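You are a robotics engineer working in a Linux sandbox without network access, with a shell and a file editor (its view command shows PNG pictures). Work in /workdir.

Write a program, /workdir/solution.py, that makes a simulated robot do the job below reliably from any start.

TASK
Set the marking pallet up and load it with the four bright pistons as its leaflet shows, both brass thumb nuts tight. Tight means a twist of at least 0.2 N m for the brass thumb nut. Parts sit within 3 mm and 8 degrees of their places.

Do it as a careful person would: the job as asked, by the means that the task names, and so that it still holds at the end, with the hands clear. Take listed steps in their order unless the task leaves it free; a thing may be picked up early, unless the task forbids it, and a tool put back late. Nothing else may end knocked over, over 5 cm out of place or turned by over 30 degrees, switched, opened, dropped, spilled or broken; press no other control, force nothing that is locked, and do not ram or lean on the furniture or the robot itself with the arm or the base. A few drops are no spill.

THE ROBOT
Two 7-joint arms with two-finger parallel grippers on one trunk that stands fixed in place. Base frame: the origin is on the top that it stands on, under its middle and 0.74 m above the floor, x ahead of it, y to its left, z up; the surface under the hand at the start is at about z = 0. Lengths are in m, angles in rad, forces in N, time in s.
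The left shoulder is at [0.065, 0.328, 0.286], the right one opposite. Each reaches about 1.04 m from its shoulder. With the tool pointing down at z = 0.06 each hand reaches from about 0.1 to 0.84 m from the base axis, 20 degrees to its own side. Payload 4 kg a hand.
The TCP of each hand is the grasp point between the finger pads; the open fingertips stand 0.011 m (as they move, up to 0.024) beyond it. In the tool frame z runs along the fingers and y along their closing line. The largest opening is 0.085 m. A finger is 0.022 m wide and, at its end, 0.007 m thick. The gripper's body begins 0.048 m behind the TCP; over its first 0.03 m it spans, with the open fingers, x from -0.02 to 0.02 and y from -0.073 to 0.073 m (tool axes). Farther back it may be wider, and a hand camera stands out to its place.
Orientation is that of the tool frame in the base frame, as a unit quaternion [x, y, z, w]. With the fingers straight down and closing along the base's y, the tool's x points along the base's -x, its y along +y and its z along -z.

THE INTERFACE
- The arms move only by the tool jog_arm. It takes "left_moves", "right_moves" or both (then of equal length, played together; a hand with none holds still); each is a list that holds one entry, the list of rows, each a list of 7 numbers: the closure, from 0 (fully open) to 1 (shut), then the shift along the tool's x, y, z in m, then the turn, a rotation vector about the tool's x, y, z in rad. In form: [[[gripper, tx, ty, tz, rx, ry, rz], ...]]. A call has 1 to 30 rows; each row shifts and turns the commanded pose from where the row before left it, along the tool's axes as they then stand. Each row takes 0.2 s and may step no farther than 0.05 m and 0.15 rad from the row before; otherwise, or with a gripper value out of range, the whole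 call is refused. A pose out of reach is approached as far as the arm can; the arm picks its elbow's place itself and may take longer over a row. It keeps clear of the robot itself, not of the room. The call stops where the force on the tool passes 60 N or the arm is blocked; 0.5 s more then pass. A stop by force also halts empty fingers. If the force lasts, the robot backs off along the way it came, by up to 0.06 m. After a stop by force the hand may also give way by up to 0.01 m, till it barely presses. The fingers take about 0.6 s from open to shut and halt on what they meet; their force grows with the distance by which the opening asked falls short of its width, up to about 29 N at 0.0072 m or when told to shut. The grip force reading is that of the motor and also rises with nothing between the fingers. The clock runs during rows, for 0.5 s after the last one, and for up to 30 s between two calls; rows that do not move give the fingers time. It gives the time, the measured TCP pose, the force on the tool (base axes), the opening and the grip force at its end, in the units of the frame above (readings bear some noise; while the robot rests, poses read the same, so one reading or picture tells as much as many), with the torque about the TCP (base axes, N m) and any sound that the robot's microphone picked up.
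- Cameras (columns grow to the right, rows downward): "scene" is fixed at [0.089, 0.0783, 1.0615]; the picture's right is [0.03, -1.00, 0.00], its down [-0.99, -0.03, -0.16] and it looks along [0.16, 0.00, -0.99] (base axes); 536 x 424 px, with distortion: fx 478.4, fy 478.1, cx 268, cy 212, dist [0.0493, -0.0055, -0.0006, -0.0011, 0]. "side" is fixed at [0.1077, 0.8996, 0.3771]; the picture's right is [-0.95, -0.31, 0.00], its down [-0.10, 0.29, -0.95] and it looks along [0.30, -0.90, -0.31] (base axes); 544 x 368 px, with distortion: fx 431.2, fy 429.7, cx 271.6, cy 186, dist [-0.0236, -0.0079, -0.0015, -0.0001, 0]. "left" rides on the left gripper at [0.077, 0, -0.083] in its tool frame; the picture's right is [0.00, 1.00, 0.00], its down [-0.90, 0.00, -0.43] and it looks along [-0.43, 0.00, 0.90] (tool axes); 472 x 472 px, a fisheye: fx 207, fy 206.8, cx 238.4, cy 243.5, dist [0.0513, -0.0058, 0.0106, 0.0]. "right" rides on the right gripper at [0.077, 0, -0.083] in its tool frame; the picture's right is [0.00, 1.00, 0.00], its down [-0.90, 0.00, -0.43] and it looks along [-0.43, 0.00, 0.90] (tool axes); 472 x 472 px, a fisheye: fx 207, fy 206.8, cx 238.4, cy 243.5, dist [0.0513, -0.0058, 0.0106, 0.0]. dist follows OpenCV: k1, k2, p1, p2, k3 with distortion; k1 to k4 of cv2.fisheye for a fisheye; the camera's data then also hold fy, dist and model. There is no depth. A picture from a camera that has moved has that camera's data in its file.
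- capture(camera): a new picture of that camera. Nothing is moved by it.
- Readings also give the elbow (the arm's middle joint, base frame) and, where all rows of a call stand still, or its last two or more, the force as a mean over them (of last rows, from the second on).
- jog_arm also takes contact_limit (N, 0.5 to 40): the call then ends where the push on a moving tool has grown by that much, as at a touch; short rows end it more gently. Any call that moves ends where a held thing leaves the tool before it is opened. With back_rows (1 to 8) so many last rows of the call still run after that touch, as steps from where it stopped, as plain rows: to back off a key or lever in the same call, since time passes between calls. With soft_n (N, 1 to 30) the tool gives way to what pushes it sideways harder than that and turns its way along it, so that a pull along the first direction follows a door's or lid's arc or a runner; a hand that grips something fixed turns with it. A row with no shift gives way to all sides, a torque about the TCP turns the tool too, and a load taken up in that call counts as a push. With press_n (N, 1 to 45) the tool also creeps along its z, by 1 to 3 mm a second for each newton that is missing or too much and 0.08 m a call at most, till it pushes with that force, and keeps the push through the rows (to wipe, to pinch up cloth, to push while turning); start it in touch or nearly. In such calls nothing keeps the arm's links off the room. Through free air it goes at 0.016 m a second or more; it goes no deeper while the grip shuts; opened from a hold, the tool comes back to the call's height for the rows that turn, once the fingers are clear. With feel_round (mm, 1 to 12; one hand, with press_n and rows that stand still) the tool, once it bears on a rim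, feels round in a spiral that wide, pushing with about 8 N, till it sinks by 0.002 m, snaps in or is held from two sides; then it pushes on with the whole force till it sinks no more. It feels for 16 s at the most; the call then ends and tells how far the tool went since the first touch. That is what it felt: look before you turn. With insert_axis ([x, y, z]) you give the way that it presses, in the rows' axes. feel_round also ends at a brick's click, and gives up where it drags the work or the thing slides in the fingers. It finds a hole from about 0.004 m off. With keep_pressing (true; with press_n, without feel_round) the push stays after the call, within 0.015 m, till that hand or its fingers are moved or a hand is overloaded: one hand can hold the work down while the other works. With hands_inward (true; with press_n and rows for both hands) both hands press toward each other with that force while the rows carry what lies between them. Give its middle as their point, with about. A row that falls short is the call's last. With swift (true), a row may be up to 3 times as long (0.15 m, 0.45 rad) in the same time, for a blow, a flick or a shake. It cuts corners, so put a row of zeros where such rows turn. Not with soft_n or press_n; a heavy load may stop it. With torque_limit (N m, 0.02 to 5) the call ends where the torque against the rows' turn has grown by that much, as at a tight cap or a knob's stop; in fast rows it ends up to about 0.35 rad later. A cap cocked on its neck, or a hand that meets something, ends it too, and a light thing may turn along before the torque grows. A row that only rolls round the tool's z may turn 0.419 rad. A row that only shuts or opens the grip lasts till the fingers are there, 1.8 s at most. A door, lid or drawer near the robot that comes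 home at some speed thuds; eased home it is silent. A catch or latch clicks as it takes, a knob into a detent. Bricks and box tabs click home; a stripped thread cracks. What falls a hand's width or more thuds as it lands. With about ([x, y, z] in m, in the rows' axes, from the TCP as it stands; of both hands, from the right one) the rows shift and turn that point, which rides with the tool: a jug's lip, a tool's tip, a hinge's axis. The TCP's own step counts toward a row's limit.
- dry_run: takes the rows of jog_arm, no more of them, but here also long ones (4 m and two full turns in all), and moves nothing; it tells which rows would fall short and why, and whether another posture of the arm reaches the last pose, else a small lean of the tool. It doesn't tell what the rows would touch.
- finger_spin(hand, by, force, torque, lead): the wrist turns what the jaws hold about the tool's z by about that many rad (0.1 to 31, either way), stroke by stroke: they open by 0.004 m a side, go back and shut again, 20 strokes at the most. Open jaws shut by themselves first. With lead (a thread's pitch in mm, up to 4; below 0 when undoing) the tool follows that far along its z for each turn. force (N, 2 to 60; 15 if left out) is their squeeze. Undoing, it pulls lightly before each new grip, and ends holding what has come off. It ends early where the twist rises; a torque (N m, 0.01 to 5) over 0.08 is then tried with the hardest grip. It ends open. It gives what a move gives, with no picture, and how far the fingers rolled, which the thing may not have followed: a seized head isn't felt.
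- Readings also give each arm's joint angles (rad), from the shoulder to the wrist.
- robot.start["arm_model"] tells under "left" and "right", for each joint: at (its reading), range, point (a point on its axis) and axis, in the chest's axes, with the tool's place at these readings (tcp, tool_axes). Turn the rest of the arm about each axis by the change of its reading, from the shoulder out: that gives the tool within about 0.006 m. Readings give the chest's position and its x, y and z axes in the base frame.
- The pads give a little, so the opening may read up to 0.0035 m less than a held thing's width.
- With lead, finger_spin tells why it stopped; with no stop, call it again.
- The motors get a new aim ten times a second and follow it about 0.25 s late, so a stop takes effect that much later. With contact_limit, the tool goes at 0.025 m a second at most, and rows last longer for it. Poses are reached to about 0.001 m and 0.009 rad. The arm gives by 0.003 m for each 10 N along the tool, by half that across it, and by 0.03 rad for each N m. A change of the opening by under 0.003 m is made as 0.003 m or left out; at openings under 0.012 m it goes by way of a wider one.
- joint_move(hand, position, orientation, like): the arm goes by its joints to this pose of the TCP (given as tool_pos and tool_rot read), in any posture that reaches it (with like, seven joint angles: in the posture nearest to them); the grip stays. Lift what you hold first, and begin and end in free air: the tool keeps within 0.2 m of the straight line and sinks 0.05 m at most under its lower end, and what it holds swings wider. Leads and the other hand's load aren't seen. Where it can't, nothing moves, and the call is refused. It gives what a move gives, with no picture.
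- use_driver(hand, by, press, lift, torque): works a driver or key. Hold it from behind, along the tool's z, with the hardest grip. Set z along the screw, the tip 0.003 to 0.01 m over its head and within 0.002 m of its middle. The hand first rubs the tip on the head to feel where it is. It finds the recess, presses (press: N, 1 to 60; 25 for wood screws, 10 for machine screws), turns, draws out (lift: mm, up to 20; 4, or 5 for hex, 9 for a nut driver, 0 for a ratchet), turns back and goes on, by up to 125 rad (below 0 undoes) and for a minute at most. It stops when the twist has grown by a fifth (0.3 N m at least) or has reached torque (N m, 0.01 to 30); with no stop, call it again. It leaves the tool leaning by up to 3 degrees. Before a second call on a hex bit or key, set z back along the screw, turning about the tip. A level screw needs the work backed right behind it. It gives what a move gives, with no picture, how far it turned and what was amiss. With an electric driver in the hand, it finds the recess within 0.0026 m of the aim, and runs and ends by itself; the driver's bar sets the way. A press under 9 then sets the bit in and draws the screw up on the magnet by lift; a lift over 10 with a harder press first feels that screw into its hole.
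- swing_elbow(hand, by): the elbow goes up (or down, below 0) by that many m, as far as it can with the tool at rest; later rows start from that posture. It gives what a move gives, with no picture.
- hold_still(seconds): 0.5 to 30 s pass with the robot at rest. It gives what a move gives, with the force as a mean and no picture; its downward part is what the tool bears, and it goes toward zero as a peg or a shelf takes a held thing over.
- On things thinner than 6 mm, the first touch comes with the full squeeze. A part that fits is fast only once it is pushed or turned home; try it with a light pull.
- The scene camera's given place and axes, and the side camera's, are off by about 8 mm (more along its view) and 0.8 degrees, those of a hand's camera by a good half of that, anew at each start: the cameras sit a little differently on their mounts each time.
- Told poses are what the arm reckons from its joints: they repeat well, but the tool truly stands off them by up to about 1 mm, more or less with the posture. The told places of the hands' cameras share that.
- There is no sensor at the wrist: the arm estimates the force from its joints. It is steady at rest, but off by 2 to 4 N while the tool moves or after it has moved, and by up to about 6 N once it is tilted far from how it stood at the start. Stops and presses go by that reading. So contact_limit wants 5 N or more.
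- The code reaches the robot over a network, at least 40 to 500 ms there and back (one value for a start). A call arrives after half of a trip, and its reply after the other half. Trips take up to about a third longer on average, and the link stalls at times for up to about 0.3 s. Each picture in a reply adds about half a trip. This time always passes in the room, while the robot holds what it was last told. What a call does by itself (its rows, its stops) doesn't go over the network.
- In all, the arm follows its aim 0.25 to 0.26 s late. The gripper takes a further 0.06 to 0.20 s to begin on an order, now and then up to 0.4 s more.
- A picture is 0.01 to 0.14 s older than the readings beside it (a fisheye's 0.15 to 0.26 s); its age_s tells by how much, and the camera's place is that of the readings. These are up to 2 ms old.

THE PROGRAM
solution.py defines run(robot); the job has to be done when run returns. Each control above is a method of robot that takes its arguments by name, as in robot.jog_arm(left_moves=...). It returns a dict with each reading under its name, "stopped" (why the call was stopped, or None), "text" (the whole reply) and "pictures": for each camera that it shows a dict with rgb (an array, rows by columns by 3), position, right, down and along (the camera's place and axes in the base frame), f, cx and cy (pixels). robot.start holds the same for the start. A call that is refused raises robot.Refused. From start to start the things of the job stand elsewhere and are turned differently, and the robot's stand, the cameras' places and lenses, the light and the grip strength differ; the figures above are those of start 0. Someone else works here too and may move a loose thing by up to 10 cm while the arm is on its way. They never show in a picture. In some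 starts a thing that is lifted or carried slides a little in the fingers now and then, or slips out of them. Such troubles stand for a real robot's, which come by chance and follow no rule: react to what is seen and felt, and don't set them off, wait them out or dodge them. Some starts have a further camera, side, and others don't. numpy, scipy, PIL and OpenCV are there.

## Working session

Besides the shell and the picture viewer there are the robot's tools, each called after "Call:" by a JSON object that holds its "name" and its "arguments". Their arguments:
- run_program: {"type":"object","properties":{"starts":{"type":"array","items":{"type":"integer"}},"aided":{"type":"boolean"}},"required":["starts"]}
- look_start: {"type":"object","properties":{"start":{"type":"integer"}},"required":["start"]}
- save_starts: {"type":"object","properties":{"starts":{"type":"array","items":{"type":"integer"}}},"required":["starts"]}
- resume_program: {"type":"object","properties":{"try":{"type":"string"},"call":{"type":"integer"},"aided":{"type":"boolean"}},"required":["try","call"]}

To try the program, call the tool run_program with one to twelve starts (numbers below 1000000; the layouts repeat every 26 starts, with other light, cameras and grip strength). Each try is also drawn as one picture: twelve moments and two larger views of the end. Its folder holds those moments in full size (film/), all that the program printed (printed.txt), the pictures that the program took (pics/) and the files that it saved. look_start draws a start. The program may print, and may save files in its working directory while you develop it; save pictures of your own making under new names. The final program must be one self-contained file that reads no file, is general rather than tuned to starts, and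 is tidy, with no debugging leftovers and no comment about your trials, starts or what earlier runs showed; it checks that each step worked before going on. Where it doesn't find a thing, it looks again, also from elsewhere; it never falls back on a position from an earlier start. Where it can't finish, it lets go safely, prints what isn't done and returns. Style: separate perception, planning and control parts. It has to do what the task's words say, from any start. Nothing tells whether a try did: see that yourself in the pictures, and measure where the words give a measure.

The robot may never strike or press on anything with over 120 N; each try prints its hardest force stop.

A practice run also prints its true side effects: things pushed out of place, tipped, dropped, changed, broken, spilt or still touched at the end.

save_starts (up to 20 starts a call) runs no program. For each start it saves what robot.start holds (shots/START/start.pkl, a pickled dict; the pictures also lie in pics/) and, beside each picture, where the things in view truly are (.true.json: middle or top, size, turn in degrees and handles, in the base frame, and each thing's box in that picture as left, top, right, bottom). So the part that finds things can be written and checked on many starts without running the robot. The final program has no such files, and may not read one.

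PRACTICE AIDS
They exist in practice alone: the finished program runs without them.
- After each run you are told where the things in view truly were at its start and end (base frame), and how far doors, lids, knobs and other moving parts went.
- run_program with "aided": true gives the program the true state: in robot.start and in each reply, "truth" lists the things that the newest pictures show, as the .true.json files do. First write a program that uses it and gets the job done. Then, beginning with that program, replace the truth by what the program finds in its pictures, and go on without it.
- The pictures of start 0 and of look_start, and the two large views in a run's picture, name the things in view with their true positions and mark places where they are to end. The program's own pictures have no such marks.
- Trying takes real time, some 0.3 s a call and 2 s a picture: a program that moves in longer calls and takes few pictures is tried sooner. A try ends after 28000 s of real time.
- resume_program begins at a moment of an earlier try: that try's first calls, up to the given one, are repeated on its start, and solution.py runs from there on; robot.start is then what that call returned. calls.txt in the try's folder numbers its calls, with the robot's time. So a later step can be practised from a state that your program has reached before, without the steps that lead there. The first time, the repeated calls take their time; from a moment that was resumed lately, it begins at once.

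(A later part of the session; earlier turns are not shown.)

```bash
cd /workdir && cat src/40_camera.py src/45_fit.py src/47_calibrate.py src/50_layout.py
```

```text
# ======================================================================================
# Perception: cameras and colours
# ======================================================================================


BRIGHT = ("red", "blue", "yellow", "green")
LAYERS = BRIGHT + ("grey", "shade", "slate", "dark", "wood", "paper")
EDGE_NOISE, KEPT = 0.5, 10


def ramp(value, low, high):
    return np.clip((value - low) / (high - low), 0, 1)


@functools.lru_cache(maxsize=None)
def image_circle(shape, centre):
    rows, columns = np.indices(shape)
    return (np.hypot(columns - centre[0], rows - centre[1]) <= min(shape) / 2 + 3).astype(np.float32)


class View:
    """One picture with its camera's place and lens; what is worked out from it is kept only for a while."""

    def __init__(self, picture, blockers):
        self.blockers, self.trust = blockers, 0.2
        self.bytes = np.array(picture["rgb"], np.uint8)
        left, _, right = np.linalg.svd(
            np.array([picture["right"], picture["down"], picture["along"]], float).T)
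        self.told = pose(picture["position"], left @ right)
        self.frame = self.told
        self.focal = np.array([picture["f"], picture.get("fy", picture["f"])], float)
        self.centre = np.array([picture["cx"], picture["cy"]], float)
        self.dist = np.zeros(5)
        self.dist[:len(picture.get("dist", []))] = picture.get("dist", [])
        self.fisheye = picture.get("model") == "fisheye"
        shape = self.bytes.shape[:2]
        self.valid = image_circle(shape, tuple(self.centre)) if self.fisheye else np.ones(shape, np.float32)

    @property
    def eye(self):
        return self.frame[:3, 3]

    def lens(self, local):
        """Pixels of points that are given in the camera's axes."""
        x, y, z = np.moveaxis(local, -1, 0)
        k = self.dist
        if self.fisheye:
            radius = np.hypot(x, y) + 1e-12
            angle = np.arctan2(radius, z)
            t = angle * angle
            scale = angle * (1 + t * (k[0] + t * (k[1] + t * (k[2] + t * k[3])))) / radius
            a, b = x * scale, y * scale
        else:
            z = np.maximum(z, 1e-3)
            x, y = np.clip(x / z, -1.5, 1.5), np.clip(y / z, -1.5, 1.5)
            t = x * x + y * y
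            scale = 1 + t * (k[0] + t * (k[1] + t * k[4]))
            a = x * scale + 2 * k[2] * x * y + k[3] * (t + 2 * x * x)
            b = y * scale + k[2] * (t + 2 * y * y) + 2 * k[3] * x * y
        return np.stack([a, b], axis=-1) * self.focal + self.centre

    def project(self, points):
        return self.lens((np.asarray(points, float) - self.eye) @ self.frame[:3, :3])

    def rays(self, pixels):
        seen = (np.asarray(pixels, float) - self.centre) / self.focal
        guess = seen.copy()
        for _ in range(12):
            if self.fisheye:
                angle = norm(guess)[..., None]
                local = np.concatenate([unit(guess) * np.sin(angle), np.cos(angle)], axis=-1)
            else:
                local = unit(np.concatenate([guess, np.ones_like(guess[..., :1])], axis=-1))
            guess = guess + 0.7 * (seen - (self.lens(local) - self.centre) / self.focal)
        return local @ self.frame[:3, :3].T

    def on_level(self, pixels, height):
        """Where the rays of these pixels meet a level plane."""
        rays = self.rays(pixels)
        return self.eye + rays * ((height - self.eye[2]) / np.minimum(rays[..., 2:], -1e-3))

    def pixel_size(self, point):
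        return norm(np.asarray(point) - self.eye) / self.focal[0]

    @staticmethod
    def sample(image, pixels, method=cv2.INTER_LINEAR):
        pixels = np.asarray(pixels, np.float32)
        flat = pixels.reshape(-1, 2)
        width = min(len(flat), 4096)
        if not width:
            return np.zeros(pixels.shape[:-1] + image.shape[2:], image.dtype)
        padded = np.resize(flat, (-(-len(flat) // width), width, 2))
        values = cv2.remap(image, padded, None, method, borderMode=cv2.BORDER_CONSTANT)
        values = values.reshape((-1,) + image.shape[2:])[:len(flat)]
        return values.reshape(pixels.shape[:-1] + image.shape[2:])

    def sees(self, points):
        return self.sample(self.valid, self.project(points)) > 0.99

    def covered_by(self, solid):
        """Which pixels show a solid, with a small rim."""
        rows, columns = np.mgrid[1.5:self.valid.shape[0]:4, 1.5:self.valid.shape[1]:4]
        hit = solid.entry(self.eye, self.eye + self.rays(np.stack([columns, rows], axis=-1))) < 2
        hit = cv2.resize(hit.astype(np.float32), self.valid.shape[::-1])
        return (cv2.dilate(hit, np.ones((5, 5))) > 0.1).astype(np.float32)

    @functools.lru_cache(maxsize=KEPT)
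    def unblocked(self):
        """Which pixels show the room and not the robot."""
        return self.valid * (1 - self.covered_by(self.blockers.grown(3 * MM)))

    def layer(self, name):
        return self.layers()[name]

    @functools.lru_cache(maxsize=KEPT)
    def layers(self):
        """How much each pixel looks like each colour; shade and slate only count as differences."""
        rgb = self.bytes.astype(np.float32)
        red, green, blue = np.moveaxis(np.log(cv2.GaussianBlur(rgb, (0, 0), 0.6) + 4), -1, 0)
        warm, gold, light = red - green, green - blue, np.maximum(np.maximum(red, green), blue)
        grey = ramp(np.abs(warm + gold), 0.34, 0.16) * ramp(np.abs(warm), 0.22, 0.1)
        wood = ramp(warm, 0.06, 0.11) * ramp(warm, 0.4, 0.3) * ramp(gold, 0.08, 0.14) * ramp(gold, 0.5, 0.4)
        lit = (wood > 0.9) & (self.valid > 0)
        light -= np.percentile(light[lit], 75) if lit.any() else light.mean()
        return {
            "rgb": rgb,
            "red": ramp(warm, 0.35, 0.75) * ramp(gold - warm, 0.1, -0.1),
            "blue": ramp(-warm - gold, 0.3, 0.7) * ramp(gold, -0.05, -0.2),
            "yellow": ramp(gold, 0.45, 0.85) * ramp(gold - warm, 0.1, 0.3) * ramp(warm, -0.2, -0.05),
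            "green": ramp(np.minimum(-warm, gold), 0.12, 0.32),
            "grey": grey * ramp(light, -0.75, -0.45),
            "shade": -1.2 * light,
            "slate": 0.6 * grey - light,
            "dark": grey * ramp(light, -0.2, -0.5),
            "wood": wood * ramp(light, -0.75, -0.5),
            "paper": ramp(warm, 0.13, 0.08) * ramp(np.abs(gold), 0.3, 0.22) * ramp(light, -0.1, 0.15),
        }
CREASE, ANY_EDGE = -2, -1


@dataclass
class Edges:
    """Edges of a model as found in one picture."""

    points: np.ndarray
    slopes: np.ndarray
    offsets: np.ndarray
    found: np.ndarray
    weights: np.ndarray

    def jacobian(self, anchor):
        """Pixels that each edge moves per shift along and turn about the anchor's axes."""
        lever = np.cross(self.points - anchor[:3, 3], self.slopes)
        return np.hstack([self.slopes @ anchor[:3, :3], lever @ anchor[:3, :3]])

    def hits(self):
        return self.found * np.exp(-0.5 * (self.offsets / 0.9) ** 2)

    def support(self):
        return np.sum(self.hits() * self.weights) / (self.weights.sum() + 1)


def visible_edges(view, model, frame, blockers):
    """The model's edge points in sight, their normals, and which colour layer falls across each."""
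    eye = apply(inverse(frame), view.eye)
    points, tangents = (np.concatenate(p) for p in zip(model.creases, model.solid.flanks(eye, model.spacing)))
    normals = unit(np.cross(tangents, points - eye))
    probe = 1.5 * normals * (norm(points - eye) / view.focal[0])[:, None]
    layers = np.full(len(points), CREASE)
    for colour, solid in model.paints[::-1]:
        if colour:
            on_it = np.abs(solid.distance(points)) < 0.05 * MM
            behind, ahead = (np.isfinite(solid.entry(eye, points + s * probe)) for s in (-1, 1))
            outline = on_it & (behind != ahead)
            normals[outline & ahead] *= -1
            layers[outline] = LAYERS.index(colour)
    for mark in model.marks:
        facing = unit(eye - mark.points) @ mark.normal > 0.3
        outward = np.cross(mark.tangents, mark.normal)[facing] * mark.sign
        across = unit(np.cross(mark.tangents, mark.points - eye))[facing]
        across *= np.sign(np.sum(across * outward, axis=1))[:, None]
        points, normals = np.vstack([points, mark.points[facing]]), np.vstack([normals, across])
        layers = np.append(layers, np.full(len(across), LAYERS.index(mark.layer) if mark.layer else ANY_EDGE))
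    free = model.solid.grown(-0.02 * MM).entry(eye, points) > 1
    points, normals, layers = apply(frame, points[free]), normals[free] @ frame[:3, :3].T, layers[free]
    size = view.pixel_size(points)[:, None]
    free = view.sees(points)
    for side in (-1.5, 1.5):
        free &= blockers.entry(view.eye, points + side * size * normals) > 1
    return points[free], normals[free], layers[free]


def find_edges(view, model, frame, blockers, reach):
    """Searches across each of the model's edges, as far as reach pixels, for the real one.

    An edge with the wrong colour behind it counts less but still counts, for gloss and shade hide colours.
    """
    points, normals, layers = visible_edges(view, model, frame, blockers)
    if not len(points):
        return Edges(points, normals, *np.zeros((3, 0)))
    pixels = view.project(points)
    along = unit(view.project(points + 1e-5 * np.cross(normals, unit(points - view.eye))) - pixels)
    across = along[:, ::-1] * [1, -1]
    scale = np.sum((view.project(points + 1e-5 * normals) - pixels) * across, axis=1) / 1e-5
    across *= np.sign(scale)[:, None]
    steps = np.arange(-math.ceil(reach * 3) - 4, math.ceil(reach * 3) + 5) / 3
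    track = pixels[:, None] + steps[:, None] * across[:, None]
    colour = sum(view.sample(view.layer("rgb"), track + s * along[:, None], cv2.INTER_CUBIC) for s in (-0.7, 0.7))
    contrast = norm(colour[:, 5:-1] - colour[:, 1:-5]) / 2
    gate = np.full(contrast.shape, 1.0)
    for index in set(layers[layers >= 0]):
        level = view.sample(view.layer(LAYERS[index]), track[layers == index])
        gate[layers == index] = np.clip((level[:, :-6] - level[:, 6:]) / 0.25, 0.3, 1)
    steps = steps[3:-3]
    left, peak, right = contrast[:, :-2], contrast[:, 1:-1], contrast[:, 2:]
    strength = np.where((peak >= left) & (peak > right), peak * gate[:, 1:-1], 0)
    best = np.argmax(np.sqrt(strength) * np.exp(-0.5 * (steps[1:-1] / reach) ** 2), axis=1)
    left, peak, right, strength, gate = (v[np.arange(len(best)), best]
                                         for v in (left, peak, right, strength, gate[:, 1:-1]))
    offsets = steps[best + 1] + np.clip((left - right) / (left - 2 * peak + right - 1e-6), -1, 1) / 6
    found = ramp(strength, 5, 17) * (0.65 + 0.35 * gate)
    return Edges(points, normals * np.abs(scale)[:, None], offsets, found, np.where(layers == CREASE, 0.35, 1))


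def robust_step(jacobian, offsets, weights, spread, pull, scale):
    """The step that best explains the offsets, against a prior that pulls it back to -pull."""
    step = np.zeros(len(spread))
    for width in (2 * scale, scale, scale, scale):
        share = weights / (1 + ((offsets - jacobian @ step) / width) ** 2) ** 2 / EDGE_NOISE ** 2
        information = (jacobian.T * share) @ jacobian + np.diag(spread ** -2.0)
        step = np.linalg.solve(information, jacobian.T @ (share * offsets) - pull / spread ** 2)
    return step


def twist(step):
    return pose(step[:3], rotation(step[3:]))


@dataclass
class Fit:
    """A pose found from edges; for each picture, the share that agree and how many were in sight."""

    frame: np.ndarray
    supports: list
    counts: list

    @property
    def support(self):
        return np.dot(self.supports, self.counts) / (sum(self.counts) + 1e-9)


def fit_edges(model, frame, sights, spread, reaches=(3, 2, 1.5, 1.5), axes=None):
    """Moves a model till its edges lie on those of some pictures, given with what blocks them.

    spread is the prior's standard deviation (mm and degrees) along and about the given axes; each
    round searches as many pixels as its reach, and with no round the pose is only judged.
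    """
    spread = np.concatenate([np.array(spread[:3]) * MM, np.radians(spread[3:])]) + 1e-7
    anchor = pose(apply(frame, model.middle), np.eye(3) if axes is None else axes)
    total = np.zeros(6)
    edges = [] if reaches else [find_edges(view, model, frame, blockers, 1.5) for view, blockers in sights]
    for reach in reaches:
        edges = [find_edges(view, model, frame, blockers, reach) for view, blockers in sights]
        weights = np.concatenate([e.found * e.weights for e in edges])
        step = robust_step(np.vstack([e.jacobian(anchor) for e in edges]),
                           np.concatenate([e.offsets for e in edges]), weights, spread, total, reach / 2)
        frame = anchor @ twist(step) @ inverse(anchor) @ frame
        for e in edges:
            e.offsets -= e.jacobian(anchor) @ step
        anchor[:3, 3] = apply(frame, model.middle)
        total += step
    return Fit(frame, [e.support() for e in edges], [e.weights.sum() for e in edges])
def calibrate(sights, pallet):
    """Finds how a hand's camera truly sits on its mount, and the pallet's pose with it."""
    spread = np.array([0.03, 0.03, 0.02 * MM, 0.001, 0.001, 0.1] + [0.005] * 3 + [0.015] * 3)
    mount, total = np.eye(4), np.zeros(12)
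    for reach in (14, 10, 7, 4, 3, 2, 1.5, 1.5):
        edges = [find_edges(view, PALLET, pallet, blockers, reach) for view, blockers in sights]
        rows = [np.hstack([e.jacobian(pallet), -e.jacobian(view.frame)])
                for e, (view, _) in zip(edges, sights)]
        step = robust_step(np.vstack(rows), np.concatenate([e.offsets for e in edges]),
                           np.concatenate([e.found * e.weights for e in edges]), spread, total, reach / 2)
        pallet, mount, total = pallet @ twist(step[:6]), mount @ twist(step[6:]), total + step
        for view, _ in sights:
            view.frame = view.told @ mount
    return mount, Fit(pallet, [e.support() for e in edges], [e.weights.sum() for e in edges])
# ======================================================================================
# Perception: the bench, the pallet, the kit board and the leaflets
# ======================================================================================

CELL = 0.005
GRID_X, GRID_Y = np.arange(-0.25, 0.95, CELL), np.arange(-0.9, 1.3, CELL)


def plan_of(views, layer, height):
    """A colour layer as seen from above at one height, and how well each cell was seen."""
    cells = np.stack(np.broadcast_arrays(GRID_X[:, None], GRID_Y, height), axis=-1)
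    total, weight = np.zeros((2,) + cells.shape[:2], np.float32)
    for view in views:
        pixels = view.project(cells)
        drop = unit(view.eye - cells)[..., 2]
        share = view.sample(view.unblocked(), pixels) * ramp(drop, 0.1, 0.6) * view.trust
        share *= (2 * MM / np.maximum(view.pixel_size(cells), MM)) ** 2
        total += share * view.sample(view.layer(layer), pixels)
        weight += share
    return total / (weight + 1e-6), weight > 0.03


def stamp(probes, yaws):
    """How well a pattern of (plan, points, weight) probes matches at each cell, and at which yaw."""
    best = np.full((len(GRID_X), len(GRID_Y)), -np.inf, np.float32)
    best_yaw, rim = np.zeros_like(best), 64
    padded = [np.pad(plan * np.float32(weight / len(points)), rim) for plan, points, weight in probes]
    for yaw in yaws:
        score = np.zeros_like(best)
        for plan, (_, points, _) in zip(padded, probes):
            for i, j in np.round(points @ turn(Z, yaw)[:2, :2].T / CELL).astype(int) + rim:
                score += plan[i:i + score.shape[0], j:j + score.shape[1]]
        best_yaw[score > best] = yaw
        best = np.maximum(best, score)
    return best, best_yaw


def peak_of(score, yaws, height):
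    i, j = np.unravel_index(np.argmax(score), score.shape)
    return score[i, j], flat_pose(GRID_X[i], GRID_Y[j], height, float(yaws[i, j]))


def signed_plan(views, layer, height):
    """1 where the colour is, -1 where it is not, and 0 where nothing was seen."""
    plan, seen = plan_of(views, layer, height)
    return (2 * plan - 1) * seen


def rectangle(half_x, half_y, spacing):
    corners = np.array([(half_x, half_y), (-half_x, half_y), (-half_x, -half_y), (half_x, -half_y)])
    return np.vstack([line(a, b, spacing)[0] for a, b in zip(corners, np.roll(corners, 1, axis=0))])


def levelled(frame):
    """A pose of the pallet, laid flat on the bench."""
    return flat_pose(*frame[:2, 3], PALLET_TOP, yaw_of(frame))


def find_pallet(view):
    """Looks for the pallet's coloured rings and its outline in one picture."""
    probes = [(signed_plan([view], "grey", PALLET_TOP), rectangle(0.095, 0.09, 0.06), 0.25),
              (signed_plan([view], "grey", PALLET_TOP), rectangle(0.118, 0.112, 0.06), -0.15)]
    for colour, seats in SEATS.items():
        rings = [circle(0.0155, np.array([x, y, 0]) * MM, Z, 1)[0][::2, :2] for x, y in seats]
        probes.append((plan_of([view], colour, PALLET_TOP)[0], np.vstack(rings), 0.5))
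    _, frame = peak_of(*stamp(probes, np.radians(np.arange(0, 180, 4))), PALLET_TOP)
    return fit_board(PALLET, frame, [(view, view.blockers)], (10, 10, 8, 1, 1, 5))


def fit_board(model, frame, sights, spread):
    """Fits the pallet or the kit board both ways round; only the key's socket tells them apart."""
    twins = [frame, frame @ flat_pose(0, 0, 0, np.pi)]
    fits = [fit_edges(model, twin, sights, spread, (6, 4, 3, 2, 1.5)) for twin in twins]
    return max(fits, key=lambda fit: fit.support + 0.3 * fit_edges(
        Model(model.paints[1:2]), fit.frame, sights, (1, 1, 0, 0, 0, 0), (2,)).support)


def find_kit(views, pallet):
    plan = signed_plan(views, "paper", KIT_TOP)
    cells = np.stack(np.broadcast_arrays(GRID_X[:, None], GRID_Y, 0.01), axis=-1)
    plan[PALLET.solid[:1].moved(pallet).distance(cells) < 0.005] = -1
    probes = [(plan, rectangle(0.088, 0.135, 0.04), 0.4), (plan, rectangle(0.04, 0.08, 0.06), 0.2),
              (plan, rectangle(0.108, 0.155, 0.04), -0.4)]
    score, frame = peak_of(*stamp(probes, np.radians(np.arange(0, 180, 3))), KIT_TOP)
    sights = [(view, view.blockers) for view in views if view.trust == 1]
    if score < 0.45:
        return None
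    return fit_board(KIT, frame, sights, (8, 8, 0, 0, 0, 3)).frame if sights else frame


def find_leaflets(views):
    """The leaflets stand at the bench's far side, leaning back, and face the robot."""
    probes = []
    for up in (0.012, 0.08, 0.15, 0.22, 0.29):
        x, _, z = apply(LEAFLET_SLOPE, up * Z)
        plan = signed_plan(views, "paper", z)
        probes += [(plan, np.array([(x, -0.2), (x, 0.2)]), 0.05), (plan, np.array([(x, -0.222), (x, 0.222)]), -0.05)]
    across = np.linspace(-0.2, 0.2, 9)
    for up, weight in ((0.008, 0.2), (-0.012, -0.2), (0.304, 0.05), (0.325, -0.05)):
        x, _, z = apply(LEAFLET_SLOPE, up * Z)
        probes.append((signed_plan(views, "paper", z), np.stack(np.broadcast_arrays(x, across), -1), weight))
    score, yaws = stamp(probes, np.radians(np.arange(-24, 25, 2)))
    score[GRID_X < 0.35] = 0
    sights, leaflets = [(view, view.blockers) for view in views if view.trust == 1], []
    while len(leaflets) < 2:
        match, frame = peak_of(score, yaws, 0.0)
        if match < 0.42:
            break
        if sights:
            frame = fit_edges(LEAFLET, frame, sights, (8, 8, 0, 0, 0, 2), (5, 3, 2)).frame
        leaflets.append(frame)
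        score[:, np.abs(GRID_Y - frame[1, 3]) < 0.42] = 0
    return leaflets


def find_bench_end(views, beyond):
    """The y of the bench's left end: the longest line past a given y where the wood gives out."""
    wood, seen = plan_of(views, "wood", 0.0)
    step = (wood[:, :-4] - wood[:, 4:]) * (seen[:, :-4] & seen[:, 4:])
    score = ndimage.uniform_filter1d(step.sum(axis=0), 3) * (GRID_Y[2:-2] > beyond)
    return GRID_Y[2:-2][np.argmax(score)] if score.max() * CELL > 0.1 else None
```

```bash
cd /workdir && cat src/55_detect.py src/56_ground.py
```

```text
# ======================================================================================
# Perception: the loose parts
# ======================================================================================

SEATED, STEADY, LEANING = (0.6, 0.6, 0.4, 0.3, 0.3, 3), (6, 6, 0.6, 0.7, 0.7, 10), (6, 6, 6, 9, 9, 9)
DOUBTFUL, LIKELY, FAIR, SURE, CERTAIN = 0.35, 0.5, 0.56, 0.65, 0.8
STAMP, SLACK, FALLEN = 30, 7, 0.7


@dataclass(eq=False)
class Part:
    """A part as last seen.

    since is the first picture that can show it lying like this, grain the size of a pixel on it,
    edges how many of them were in sight, and bore how plainly a piston's pin bore was seen.
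    """

    kind: Kind
    frame: np.ndarray
    spread: tuple
    score: float = 0.0
    since: int = 0
    grain: float = 1.0
    goal: np.ndarray = None
    edges: float = 0.0
    bore: float = 0.0

    @property
    def middle(self):
        return apply(self.frame, self.kind.model.middle)

    @property
    def fallen(self):
        return tilt_of(self.frame) > FALLEN

    @property
    def trusted(self):
        """A fallen part has so many ways to match that it counts only when seen from near."""
        return (self.goal is not None or self.score > SURE and self.grain < 1.2 * MM
                or self.score > CERTAIN and not self.fallen)

    @property
    def solid(self):
        return self.kind.model.solid.moved(self.frame)


def resting_turns(kind, tilts):
    """The ways in which a kind can lie at the given tilts, as far as its outline tells them apart."""
    yaws = np.radians(np.arange(0, 360, 15))
    rolls = [0.0] if kind.is_round else np.radians(np.arange(0, 360 / kind.symmetry, 45))
    turns = []
    for tilt in tilts:
        if tilt % 180:
            turns += [turn(Z, yaws) @ turn(X, math.radians(tilt)) @ turn(Z, roll) for roll in rolls]
        else:
            own = yaws[:1] if kind.is_round else yaws[:len(yaws) // kind.symmetry]
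            turns.append(turn(Z, own) @ turn(X, math.radians(tilt)))
    return np.concatenate(turns)


def resting_poses(kind, tilts, view, ray, level):
    """Poses in which a kind rests on the given level with its coloured middle on a ray."""
    turns = resting_turns(kind, tilts)
    heights = level - (turns[:, 2] @ kind.model.hull.T).min(axis=1)
    in_hole = (turns[:, 2, 2] > 0.999) & (heights > level + MM) & (level > 0)
    turns = np.concatenate([turns, turns[in_hole]])
    heights = np.concatenate([heights, np.full(in_hole.sum(), level)])
    middles = turns @ kind.model.middle
    points = view.eye + ray * ((heights + middles[:, 2] - view.eye[2]) / ray[2])[:, None]
    return pose(points - middles, turns)


def match_outlines(view, model, frames, blockers, lookalikes):
    """Slides the outline of each pose over the model's colour; gives scores and shifted poses."""
    middles = apply(frames, [model.middle])[:, 0]
    along, reach = unit(middles[0] - view.eye), np.median(norm(middles - view.eye))
    across = swing(-Z, along)[:, :2].T
    cell = model.blob_radius / (STAMP / 2 - 3.5)
    steps = (np.arange(STAMP + 2 * SLACK) - (STAMP - 1) / 2 - SLACK) * cell
    cells = view.eye + reach * along + steps[:, None, None] * across[1] + steps[:, None] * across[0]
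    known = view.sees(cells) & (blockers.entry(view.eye, cells) > 1)
    known &= np.isinf(lookalikes.entry(view.eye, cells))
    member = view.sample(view.layer(model.colour), view.project(cells)) * known
    rays = apply(frames, model.blob.hull().reshape(-1, 3)) - view.eye
    corners = (rays @ across.T) * (reach / cell / (rays @ along))[..., None] + (STAMP - 1) / 2
    stamps = np.zeros((len(frames), 2, STAMP, STAMP), np.uint8)
    for (inside, band), pieces in zip(stamps, np.round(corners * 16).astype(np.int32).reshape(len(frames), -1, 32, 2)):
        for points in pieces:
            middle = points.mean(axis=0)
            points = points - 7 * unit(points - middle)
            cv2.fillConvexPoly(inside, cv2.convexHull(points.astype(np.int32)), 1, cv2.LINE_8, 4)
        band[:] = cv2.dilate(inside, np.ones((5, 5), np.uint8)) - inside
    stamps = stamps.reshape(-1, STAMP * STAMP).astype(np.float32)
    windows = np.lib.stride_tricks.sliding_window_view(np.float32([member, known]), (STAMP, STAMP), (1, 2))
    coloured, seen = np.moveaxis((stamps @ windows.reshape(-1, STAMP * STAMP).T).reshape(len(stamps), 2, -1), 1, 0)
    share = coloured / np.maximum(seen, 0.75 * stamps.sum(axis=1)[:, None] + 1)
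    scores = share[0::2] - share[1::2]
    rows, columns = np.divmod(scores.argmax(axis=1), 2 * SLACK + 1)
    rays = along * reach + cell * np.stack([columns - SLACK, rows - SLACK], axis=-1) @ across
    found = view.eye + rays * ((middles[:, 2] - view.eye[2]) / rays[:, 2])[:, None]
    return scores.max(axis=1), shifted(frames, found - middles)


def best_outlines(kind, scores, frames, count):
    """The best matching poses that differ from each other."""
    chosen = []
    for i in np.argsort(-scores)[:60]:
        if len(chosen) == count or scores[i] < max(0.35, scores.max() - 0.2):
            break
        turns = [kind.mismatch(frames[i], other, kind.is_round)[1] for _, other in chosen]
        heights = [abs(frames[i, 2, 3] - other[2, 3]) for _, other in chosen]
        if all(angle > 0.35 or height > 8 * MM for angle, height in zip(turns, heights)):
            chosen.append((scores[i], frames[i]))
    return chosen


def crown_share(kind, frame, view, blockers):
    """How much of a piston's crown, round its bowl, is evenly light."""
    points = apply(frame, circle(0.38 * kind.width, kind.model.middle, Z, 4 * MM)[0])
    clear = view.sees(points) & (blockers.entry(view.eye, points) > 1)
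    return (view.sample(view.layer("grey"), view.project(points[clear])).sum() + 1) / (clear.sum() + 1)


def bore_angle(kind, frame, sights):
    """The turn about a piston's axis that lays its pin bore on the darkest spot of its side."""
    mark = kind.model.marks[-1]
    centre = mark.points.mean(axis=0)
    rim = (mark.points - centre)[np.abs(mark.points - centre)[:, 2] < 4 * MM]
    inside, beside = centre + np.vstack([0.6 * rim, 0.25 * rim]), centre + rim * [1.45, 1, 1]
    angles = np.radians(np.arange(0, 360, 2.0))
    turned_frames = frame @ pose(matrix=turn(Z, angles))
    evidence = np.zeros(len(angles))
    for view, blockers in sights:
        points = [apply(turned_frames, p) for p in (inside, beside)]
        dark, light = (view.sample(view.layer("shade"), view.project(p)).mean(axis=1) for p in points)
        middles = points[0].mean(axis=1)
        facing = np.sum(unit(view.eye - middles) * turned_frames[:, :3, 1], axis=1)
        clear = (view.sees(points[1]) & (blockers.entry(view.eye, points[1]) > 1)).all(axis=1)
        size = np.clip(facing * 5 * MM / view.pixel_size(middles) - 0.5, 0, 3)
        evidence += clear * size * (np.minimum(dark - light, 1.2) - 0.25)
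    evidence = ndimage.gaussian_filter1d(evidence.reshape(2, -1).sum(axis=0), 1.5, mode="wrap")
    return wrap(angles[np.argmax(evidence)], np.pi), evidence.max()


def label_contrast(frame, view):
    """How much lighter the key's visible face is at its top, where the lettering is, than at its foot."""
    side = math.copysign(3, (view.eye - frame[:3, 3]) @ frame[:3, 1])
    halves = [np.stack(np.meshgrid(np.arange(-8, 9), side, np.arange(low, low + 13)), axis=-1) for low in (4, 23)]
    foot, top = (view.sample(view.layer("shade"), view.project(apply(frame, h * MM))).mean() for h in halves)
    return foot - top
class Ground:
    """Where the bench has been seen bare, and where something unknown stands on it."""

    PITCH, LEVELS = 0.01, np.array([0.004, 0.025, 0.05, 0.08])

    def __init__(self):
        x, y = np.arange(-0.04, 0.75, self.PITCH), np.arange(-0.6, 1.15, self.PITCH)
        self.cells = np.stack(np.meshgrid(x, y, self.LEVELS, indexing="ij"), axis=-1)
        self.spots = self.cells[:, :, 0] * [1, 1, 0]
        self.bare = np.zeros(self.cells.shape[:3], bool)
        self.filled = np.zeros(self.cells.shape[:3], int)
        self.searched = np.zeros(self.cells.shape[:2], bool)

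    def note(self, view, known):
        """Wood frees all that lies before it; anything else that isn't known may fill it."""
        explained = view.covered_by(known.grown(4 * MM))
        wood = cv2.blur(view.layer("wood"), (3, 3))
        pixels = view.project(self.cells)
        usable = (view.sample(view.unblocked(), pixels) > 0.99) & (view.pixel_size(self.cells) < 2.6 * MM)
        usable &= unit(view.eye - self.cells)[..., 2] > 0.35
        self.bare |= usable & (view.sample(wood, pixels) > 0.5)
        self.filled += usable & (view.sample(np.maximum(wood, explained), pixels) < 0.2)
        inner = cv2.erode(view.unblocked(), np.ones((41, 41)), borderValue=0)
        near = usable[..., 1] & (view.pixel_size(self.spots) < 1.9 * MM) & (view.sample(inner, pixels[..., 1, :]) > 0.99)
        near[near] = known.entry(view.eye, self.cells[..., 1, :][near]) > 0.9
        self.searched |= near

    def clutter(self, bench_end, known):
        """Upright blocks round the things that were seen but are none of the known ones."""
        solid = (self.filled > 0) & ~self.bare
        foot = solid[..., 0] & (self.spots[..., 1] < bench_end - 0.03) & (self.spots[..., 0] > 0.02)
        foot[foot] = known.distance(self.cells[..., 0, :][foot]) > 0.02
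        foot = ndimage.binary_opening(foot, np.ones((2, 2)))
        heights = np.append(0, self.LEVELS + 0.02)[np.cumprod(solid, axis=-1).sum(axis=-1)] * foot
        blocks = []
        for i, j in np.unique(np.argwhere(foot) // 4, axis=0) * 4:
            tile = np.s_[i:i + 4, j:j + 4]
            points = self.spots[tile][foot[tile]]
            low, high = points.min(axis=0) - self.PITCH / 2, points.max(axis=0) + self.PITCH / 2
            high[2] = np.percentile(heights[tile][foot[tile]], 75)
            blocks.append(piece((low + high) / 2, (high - low) / 2))
        return joined(blocks)

    def bare_spots(self):
        return self.spots[ndimage.binary_erosion(self.bare[..., 0], iterations=3)]

    def next_search(self, wanted, near):
        """The middle of the best patch that is wanted and not yet searched; it then counts as searched."""
        unseen = ndimage.gaussian_filter((wanted & ~self.searched).astype(float), 0.06 / self.PITCH)
        if unseen.max() < 0.05:
            return None
        worth = unseen * np.exp(-norm(self.spots - near) / 0.15) * (unseen >= 0.05)
        spot = self.spots[np.unravel_index(np.argmax(worth), worth.shape)]
        self.searched |= norm(self.spots - spot) < 0.08
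        return spot
```

```bash
cd /workdir && cat src/58_scene.py
```

```text
class Scene:
    """What is known of the bench, kept up to date from the hands' pictures."""

    def __init__(self):
        self.views, self.parts, self.leaflets = [], [], []
        self.pallet = self.kit = self.bench_end = self.changed = None
        self.clutter, self.ground = Solid(), Ground()
        self.leads, self.upset, self.epoch = [], {PIN}, 0

    def read_layout(self, views):
        """Finds the things that stay where they are; what a picture doesn't show is kept."""
        if self.pallet is None:
            fits = [find_pallet(view) for view in views]
            fit = max(fits, key=lambda f: f.support * min(1, f.counts[0] / 400))
            if fit.support < 0.6 or fit.counts[0] < 300:
                return
            self.pallet = levelled(fit.frame)
        kit = find_kit(views, self.pallet)
        self.kit = self.kit if kit is None else kit
        self.leaflets = find_leaflets(views) or self.leaflets
        beyond = (self.pallet if self.kit is None else self.kit)[1, 3] + 0.08
        self.bench_end = find_bench_end(views, beyond) or self.bench_end or beyond

    def middle(self):
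        """The middle of the work place."""
        return np.mean([frame[:3, 3] for _, frame in self.boards()], axis=0)

    def expect_change(self, point, kind):
        """Notes that things near a point may no longer lie as they were seen, and that a kind may have fallen."""
        self.changed, self.epoch, self.leads = np.array(point) * [1, 1, 0], len(self.views), []
        self.upset.add(kind)

    def boards(self):
        return [(model, frame) for model, frame in ((PALLET, self.pallet), (KIT, self.kit)) if frame is not None]

    def furniture(self):
        things = self.boards() + [(LEAFLET, frame) for frame in self.leaflets]
        return joined(model.solid.moved(frame) for model, frame in things)

    def room(self):
        """The bench top, the wall behind the leaflets, and the space past the bench's end behind the arm."""
        wall = min([frame[0, 3] for frame in self.leaflets], default=0.55) / MM + 190
        return (block((-1500, 1500), (-2000, 2000), (-200, 0)) + block((wall, 1500), (-2000, 2000), (0, 2000))
                + block((-900, 50), (self.bench_end / MM, 2000), (0, 2000)) + self.stands())

    def stands(self):
        return joined(LEAFLET_STAND.moved(frame) for frame in self.leaflets)

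    def obstacles(self, but=None):
        return self.room() + self.furniture() + self.clutter + self.solids(but)

    def solids(self, but=None):
        return joined(part.solid for part in self.parts if part is not but)

    def sight(self, view, but=None):
        """A picture with all that may hide something in it."""
        return view, view.blockers + self.furniture().grown(-0.7 * MM) + self.solids(but).grown(-0.3 * MM)

    def level_under(self, view, ray):
        """The height of the board or bench top on which a thing along this ray would stand."""
        levels = [0.0]
        for model, frame in self.boards():
            point = view.eye + ray * (frame[2, 3] + 0.02 - view.eye[2]) / ray[2]
            edge = np.min(model.blob.half[0, :2] - np.abs(apply(inverse(frame), point)[:2]))
            levels = [frame[2, 3]] + levels * int(edge < 0.03) if edge > -0.015 else levels
        return levels

    def loose(self, kind):
        return [part for part in self.parts if part.kind is kind and part.goal is None]

    def missing(self, kind):
        return sum(part.kind is kind and part.trusted for part in self.parts) < len(kind.goals)

    def hints(self, kinds, near):
        """Points worth a close look for some kinds, the best first, each with the doubtful part there, if any."""
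        colours = {kind.model.colour for kind in kinds}
        hints = [(part.score, part.kind.model.colour, part.middle, part)
                 for part in self.parts if part.kind in kinds and not part.trusted]
        hints += [(LIKELY, colour, point, None) for colour, point in self.leads if colour in colours]
        hints = [(score - 0.3 * norm(point - near), *rest, point, part) for score, *rest, point, part in hints]
        return [(point, part) for worth, colour, point, part in sorted(hints, key=lambda hint: -hint[0])
                if worth > LIKELY or colour in BRIGHT]

    def open_goals(self, kind):
        return [goal for goal in kind.goals if all(part.goal is not goal for part in self.parts)]

    def next_kind(self):
        """The kind of the leaflet's first step that is still to do."""
        return next((kind for kind in STEPS if self.open_goals(kind)), None)

    def claim_goal(self, part, least=LIKELY):
        """Counts a part as seated if it is seen in one of its open places; a pin has to pass through a tab too."""
        for goal in self.open_goals(part.kind):
            distance, angle = part.kind.mismatch(part.frame, self.pallet @ goal)
            if (part.score > least and distance < 0.0025 and angle < 0.12
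                    and (part.kind is not PIN or norm(self.tab_offset(goal)) < 0.005)):
                part.goal = goal

    def notice_seated(self, part, least=LIKELY):
        """Counts a part that shows in its place as seated; a nut counts only once it is felt to be tight."""
        if part.kind is not NUT:
            self.claim_goal(part, least)

    def stud_under(self, part):
        """The place of the stud on which a nut sits that is still to be tightened, if it does."""
        for goal in self.open_goals(NUT) if part.kind is NUT and not part.fallen else ():
            offset = (part.frame - self.pallet @ goal)[:3, 3]
            if norm(offset[:2]) < 0.008 and offset[2] > -0.004:
                return goal
        return None

    def strays(self):
        """Loose parts that lie on the pallet."""
        plate = PALLET.solid[:1].moved(self.pallet)
        return [part for part in self.parts if part.goal is None and part.score > LIKELY
                and plate.distance(part.middle * [1, 1, 0] + 0.01 * Z) < 0.002]

    def witnesses(self, part, view):
        """The sharpest earlier pictures that show a place from other sides than this one does."""
        point, chosen = part.middle, [view]
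        earlier = [v for v in self.views[part.since:] if v is not view and v.pixel_size(point) < 2.2 * MM]
        for other in sorted(earlier[-40:], key=lambda v: v.pixel_size(point)):
            if (all(unit(point - other.eye) @ unit(point - v.eye) < 0.97 for v in chosen)
                    and other.sees(point) and other.blockers.entry(other.eye, point) > 1):
                chosen.append(other)
        return chosen[1:3]

    def refine(self, part, view, known=None, reaches=(4, 3, 2, 1.5)):
        """A part fitted to a picture, and to earlier ones as far as they agree."""
        kind, model = part.kind, part.kind.model
        sights = [self.sight(v, known) for v in [view] + self.witnesses(part, view)]
        frame = part.frame
        fit = fit_edges(model, frame, sights[:1], part.spread, reaches)
        if fit.supports[0] > 0.35 and len(sights) > 1:
            joint = fit_edges(model, fit.frame if part.spread is STEADY else frame, sights, part.spread, reaches)
            if joint.supports[0] > fit.supports[0] - 0.08:
                fit = joint
        strain = 0.0
        if part.spread is STEADY:
            middle = apply(fit.frame, model.middle)
            strain = 0.3 * ramp(abs(middle[2] - part.middle[2]), 0.003, 0.007)
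            fit.frame = turned(fit.frame, swing(fit.frame[:3, :3] @ frame[2, :3], Z), middle)
            fit.frame[2, 3] = frame[2, 3]
        elif fit.supports[0] > 0.35:
            fit = self.rested(model, fit, sights[:len(fit.supports)])
        agreeing = sum(max(0, support - 0.4) for support in fit.supports[1:])
        score = fit.supports[0] + 0.15 * agreeing + 0.03 * (part.spread is STEADY) - strain
        if kind in PISTONS:
            score *= ramp(crown_share(kind, fit.frame, *sights[0]), 0.55, 0.9)
        if tilt_of(fit.frame) > FALLEN:
            score -= 0.2 * ramp(abs(self.clearance(model, fit.frame, known)), 0.003, 0.01)
        return Part(kind, fit.frame, part.spread, score, part.since, view.pixel_size(part.middle), None, fit.counts[0])

    def orient(self, part, view, known=None):
        """Settles what a part's outline leaves open: where a piston's bore points, which end of the key is its top."""
        model, point = part.kind.model, part.middle
        if part.kind is KEY and part.fallen and label_contrast(part.frame, view) < 0:
            part.frame = turned(part.frame, turn(part.frame[:3, 1], np.pi), point)
        if part.kind in PISTONS:
            views = [v for v in self.views[part.since:] if v.sees(point) and v.blockers.entry(v.eye, point) > 1]
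            views.sort(key=lambda v: -norm(np.cross(unit(v.eye - point), part.frame[:3, 2])) / v.pixel_size(point))
            sights = [self.sight(v, known) for v in views[:8]]
            sights = [s for s in sights if fit_edges(model, part.frame, [s], STEADY, ()).support > 0.4]
            angle, part.bore = bore_angle(part.kind, part.frame, sights)
            part.frame = part.frame @ flat_pose(0, 0, 0, angle * (part.bore > 0))

    def clearance(self, model, frame, known):
        """How far a thing in this pose would float over all that could bear it, or else sink into it."""
        seated = joined(part.solid for part in self.parts if part.goal is not None and part is not known)
        return (self.room() + self.furniture() + seated).distance(apply(frame, model.hull)).min()

    def rested(self, model, fit, sights):
        """A fit slid along the line of sight till it touches what lies under it, if the pictures agree."""
        view = sights[0][0]
        ray = unit(apply(fit.frame, model.middle) - view.eye)
        lowest = apply(fit.frame, model.hull)[:, 2].min()
        drop = min((level - lowest for level in self.level_under(view, ray)), key=abs)
        again = fit_edges(model, shifted(fit.frame, ray * drop / ray[2]), sights, (3, 3, 0.2, 1.5, 1.5, 5), (2, 1.5))
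        return again if again.support > fit.support - 0.04 else fit

    def seats_near(self, kind, view, ray):
        """The open places of a kind that lie along a ray."""
        frames = [self.pallet @ goal for goal in self.open_goals(kind)]
        return [frame for frame in frames
                if norm(np.cross(apply(frame, kind.model.middle) - view.eye, ray)) < kind.model.blob_radius]

    def guesses(self, kind, fallen, view, ray, known):
        """Poses of a kind, fallen or more or less upright, whose outlines match what is seen along a ray."""
        tilts, (_, blockers) = kind.falls if fallen else (0,) + kind.leans, self.sight(view, known)
        if not tilts:
            return []
        frames = np.concatenate([resting_poses(kind, tilts, view, ray, level) for level in self.level_under(view, ray)])
        matches = match_outlines(view, kind.model, frames, blockers, self.lookalikes(kind.model.colour, known))
        seats = self.seats_near(kind, view, ray) if kind is self.next_kind() and not fallen else []
        return best_outlines(kind, *matches, 10 if fallen else 4) + [(SURE, frame) for frame in seats]

    def identify(self, view, ray, colour, known=None, tracked=None):
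        """The part of this colour that best explains what is seen along a ray, if any does.

        Of two poses that fit alike, the one that accounts for more edges is the better. A kind that
        nothing has upset is taken to be fallen only if it fits much better so.
        """
        kinds = [kind for kind in STEPS if kind.model.colour == colour and self.open_goals(kind)]
        found, since = [tracked] * bool(tracked), known.since if known else self.epoch
        for fallen, kind in itertools.product((False, True), kinds):
            if fallen and kind not in self.upset and any(part.score > CERTAIN for part in found):
                continue
            for i, (outline, frame) in enumerate(self.guesses(kind, fallen, view, ray, known)):
                rests = np.abs(frame[2, :3]).max() > 0.999 or kind.is_round
                for spread in [STEADY] * int(rests) + [LEANING] * int(not rests or fallen and i < 2):
                    part = self.refine(Part(kind, frame, spread, since=since), view, known)
                    part.score = 0.75 * part.score + 0.25 * outline - fallen * (0.03 if kind in self.upset else 0.1)
                    found.append(part)
        found = [part for part in found if part.score > LIKELY]
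        return max(found, default=None, key=lambda part: part.score * (
            1 + part.edges / max(other.edges for other in found if other.kind is part.kind)))

    def lookalikes(self, colour, but=None):
        """Known things that show the same colour."""
        solid = joined(part.solid for part in self.parts if part is not but and part.kind.model.colour == colour)
        if colour in SEATS:
            solid += joined(rod(41, (0, 1), x, y) for x, y in SEATS[colour]).moved(self.pallet)
        return solid

    def unexplained(self, view, colour, but=None):
        """Rays through the middles of the patches of a colour that nothing known accounts for."""
        mask = (view.layer(colour) * view.unblocked() > 0.5).astype(np.uint8)
        rays = view.rays(np.stack([columns, rows], axis=-1))
        spots = view.eye + rays * (-view.eye[2] / np.minimum(rays[:, 2:], -0.3))
        keep = (rays[:, 2] < -0.3) & (spots[:, 1] < self.bench_end + 0.06) & (np.abs(spots[:, 0] - 0.3) < 0.5)
        hiding = self.lookalikes(colour, but) + self.stands()
        hiding += self.furniture() if colour == "grey" else Solid()
        if colour == "dark":
            hiding += joined(solid.moved(frame) for model, frame in self.boards() for _, solid in model.paints[1:])
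        keep[keep] = np.isinf(hiding.grown(2 * MM).entry(view.eye, spots[keep]))
        mask[rows[~keep], columns[~keep]] = 0
        _, _, stats, centres = cv2.connectedComponentsWithStats(mask)
        radii = [kind.model.blob_radius for kind in STEPS if kind.model.colour == colour]
        found = []
        for area, ray in zip(stats[1:, cv2.CC_STAT_AREA], view.rays(centres[1:])):
            grain = view.pixel_size(view.eye + ray * (0.02 - view.eye[2]) / ray[2])
            if grain < 2.4 * MM and 0.4 * min(radii) < grain * math.sqrt(area) < 2.6 * max(radii):
                found.append(ray)
        return found

    def in_sight(self, view, part):
        _, blockers = self.sight(view, part)
        points = apply(part.frame, part.kind.model.blob.grown(-MM).hull().reshape(-1, 3))
        points = points[points[:, 2] >= np.median(points[:, 2]) - MM]
        clear = view.sample(view.unblocked(), view.project(points)) > 0.99
        return np.mean(clear & (blockers.entry(view.eye, points) > 1)) > 0.75

    def update(self, view, focus=None, enough=np.inf):
        """Checks the loose parts in a new picture and looks for missing ones.

        The part in focus is identified afresh, unless it fits well enough where it was.
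        """
        self.views.append(view)
        for part in [p for p in self.parts if p.goal is None]:
            if part is focus:
                self.recheck(part, view, enough, False)
            elif view.pixel_size(part.middle) < max(MM, 0.8 * part.grain) and self.in_sight(view, part):
                self.recheck(part, view, CERTAIN if part.spread is STEADY else np.inf, part.score > SURE)
        self.find_missing(view)
        fixed = self.furniture() + self.stands()
        self.ground.note(view, fixed + joined(part.solid for part in self.parts if part.trusted))
        self.clutter = self.ground.clutter(self.bench_end, fixed + self.solids())

    def find_missing(self, view):
        """Adds the missing parts that a picture shows; a bright patch that matches none is kept as a lead."""
        self.leads = [(colour, point) for colour, point in self.leads if self.solids().distance(point) > 0.015]
        for colour in dict.fromkeys(kind.model.colour for kind in STEPS if self.missing(kind)):
            for ray in self.unexplained(view, colour):
                part = self.identify(view, ray, colour)
                if part and (self.solids() + self.stands()).distance(part.middle) > 2 * MM:
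                    self.orient(part, view)
                    self.parts.append(part)
                    self.notice_seated(part)
                elif not part and colour in BRIGHT:
                    self.leads.append((colour, view.eye + ray * (0.02 - view.eye[2]) / ray[2]))
        self.parts = [part for part in self.parts if part.trusted or self.missing(part.kind)]

    def recheck(self, part, view, enough, spared):
        """Fits a part anew; one that isn't confirmed is forgotten, or only doubted if it is to be spared."""
        seen = self.refine(part, view, part)
        if seen.score < enough:
            colour, ray = part.kind.model.colour, unit(part.middle - view.eye)
            if seen.score < SURE:
                patches = [other for other in self.unexplained(view, colour, part)
                           if norm(np.cross(other, part.middle - view.eye)) < 0.025]
                ray = max(patches, key=ray.dot, default=ray)
            seen = self.identify(view, ray, colour, part, seen) or seen
        if seen.score > LIKELY:
            self.orient(seen, view, part)
            vars(part).update(vars(seen))
            self.notice_seated(part)
        elif spared:
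            part.score = SURE
        else:
            self.parts.remove(part)

    def check_seated(self, views):
        """Forgets the seated parts that these pictures should show in their places and don't."""
        for part in [p for p in self.parts if p.goal is not None]:
            sights = [self.sight(view, part) for view in views if self.in_sight(view, part)]
            if sights:
                fits = [fit_edges(part.kind.model, shifted(part.frame, lift * MM * Z), sights, SEATED, (4, 3, 2, 1.5))
                        for lift in (0, 5, 10)]
                best = max(fits, key=lambda fit: fit.support + 0.08 * (fit is fits[0]))
                distance, _ = part.kind.mismatch(best.frame, self.pallet @ part.goal)
                if max(best.supports) < DOUBTFUL or distance > 0.003 and best.support > FAIR:
                    self.parts.remove(part)

    def fit_loaded_pallet(self, view, frame, reaches):
        seated = joined(part.solid for part in self.parts if part.goal is not None)
        loose = joined(part.solid for part in self.parts if part.goal is None)
        blockers = view.blockers + (loose + seated.moved(frame @ inverse(self.pallet))).grown(0.5 * MM)
        return fit_edges(PALLET, frame, [(view, blockers)], (4, 4, 0.4, 0.1, 0.1, 2), reaches)

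    def follow_pallet(self, view):
        """Fits the pallet in a new picture, and tells whether it was found.

        Small differences are mostly the arm's own errors and count only in part.
        """
        fit = self.fit_loaded_pallet(view, self.pallet, (3, 2, 1.5, 1.5))
        if fit.counts[0] < 60:
            return True
        if fit.support < SURE:
            anew = levelled(find_pallet(view).frame)
            anew = anew @ flat_pose(0, 0, 0, np.pi * (anew[:, 0] @ self.pallet[:, 0] < 0))
            fits = [self.fit_loaded_pallet(view, frame, (6, 4, 3, 2, 1.5)) for frame in (self.pallet, anew)]
            fit = max([fit] + [f for f in fits if f.counts[0] > 60], key=lambda f: f.support)
        if fit.support < SURE:
            return False
        distance, _ = gap(fit.frame, self.pallet)
        moved = distance > MM and fit.support > max(0.75, self.fit_loaded_pallet(view, self.pallet, ()).support + 0.15)
        self.set_pallet(between(self.pallet, fit.frame, 1.0 if moved else 0.4 * min(1, MM / distance)))
        return True

    def set_pallet(self, frame):
        frame = levelled(frame)
        for part in self.parts:
            if part.goal is not None:
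                part.frame = frame @ inverse(self.pallet) @ part.frame
        self.pallet = frame

    @staticmethod
    def find_held(view, kind, tool, hold):
        """Where a held part sits in the tool's axes; it may have slid down or swung between the pads."""
        sights, fits = [(view, view.blockers)], []
        pivot = apply(hold, np.mean(kind.face[1:]) * MM * Z)
        axes, lean = swing(tool[:3, 2], -Z) @ tool[:3, :3], np.pi - tilt_of(tool)
        for swung in (0, -7, 7, -16, 16, -28, 28):
            guess = tool @ turned(hold, turn(Y, math.radians(swung)), pivot)
            spread = (0.35 + lean, 0.5, 1.5, 0.3, 3 if swung else 0.7, 1.5)
            for slid in (0, 3, 6, 10):
                fit = fit_edges(kind.model, shifted(guess, -slid * MM * Z), sights, spread, (4, 3, 2, 1.5), axes)
                if not fits or fit.support > 0.7 or not swung and fit.support > FAIR:
                    fits.append((fit.support - 0.05 * bool(slid) - 0.08 * bool(swung), fit))
            best = max(fits, key=lambda option: option[0])[1]
            if best.support > (CERTAIN if swung else LIKELY):
                break
        return Fit(inverse(tool) @ best.frame, best.supports, best.counts)

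    def find_seated(self, view, kind, frame, known=None):
        """A part at the pose in which it was put down; a piston hardly stands out against the pallet."""
        fit = fit_edges(kind.model, frame, [self.sight(view, known)], SEATED, (3, 2, 1.5))
        score, spread = fit.support + 0.12 * (kind in PISTONS), STEADY if tilt_of(frame) < 0.1 else LEANING
        return Part(kind, fit.frame, spread, score, len(self.views), view.pixel_size(frame[:3, 3]))

    def spigot_at(self, goal):
        """The seated spigot whose tab belongs over one of the pins' places."""
        spigots = [part for part in self.parts if part.kind in SPIGOTS and part.goal is not None]
        return next((part for part in spigots if norm((part.goal - goal)[:2, 3]) < 0.05), None)

    def tab_offset(self, goal):
        """How far the hole in a spigot's tab is from the pallet's hole under a pin's place."""
        spigot = self.spigot_at(goal)
        if spigot is None:
            return np.ones(3)
        return (apply(spigot.frame, np.array(TAB_HOLE) * MM) - apply(self.pallet, goal[:3, 3])) * [1, 1, 0]

    def follow_tab(self, view, goal):
        """Fits the turn of the spigot at a pin's place, which is free till it is pinned."""
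        part = self.spigot_at(goal)
        seat, sights = self.pallet @ part.goal, [self.sight(view, part)]
        guesses = [part.kind.twin(seat, part.frame, True), *(seat @ pose(matrix=turn(Z, np.radians(range(-35, 36, 7)))))]
        fits = [fit_edges(part.kind.model, guess, sights, (0.3, 0.3, 0.2, 0.1, 0.1, 4), (4, 3, 2, 1.5))
                for guess in guesses]
        best = max(fits, key=lambda fit: fit.support + 0.04 * (fit is fits[0]))
        if best.support > LIKELY:
            part.frame = best.frame
```

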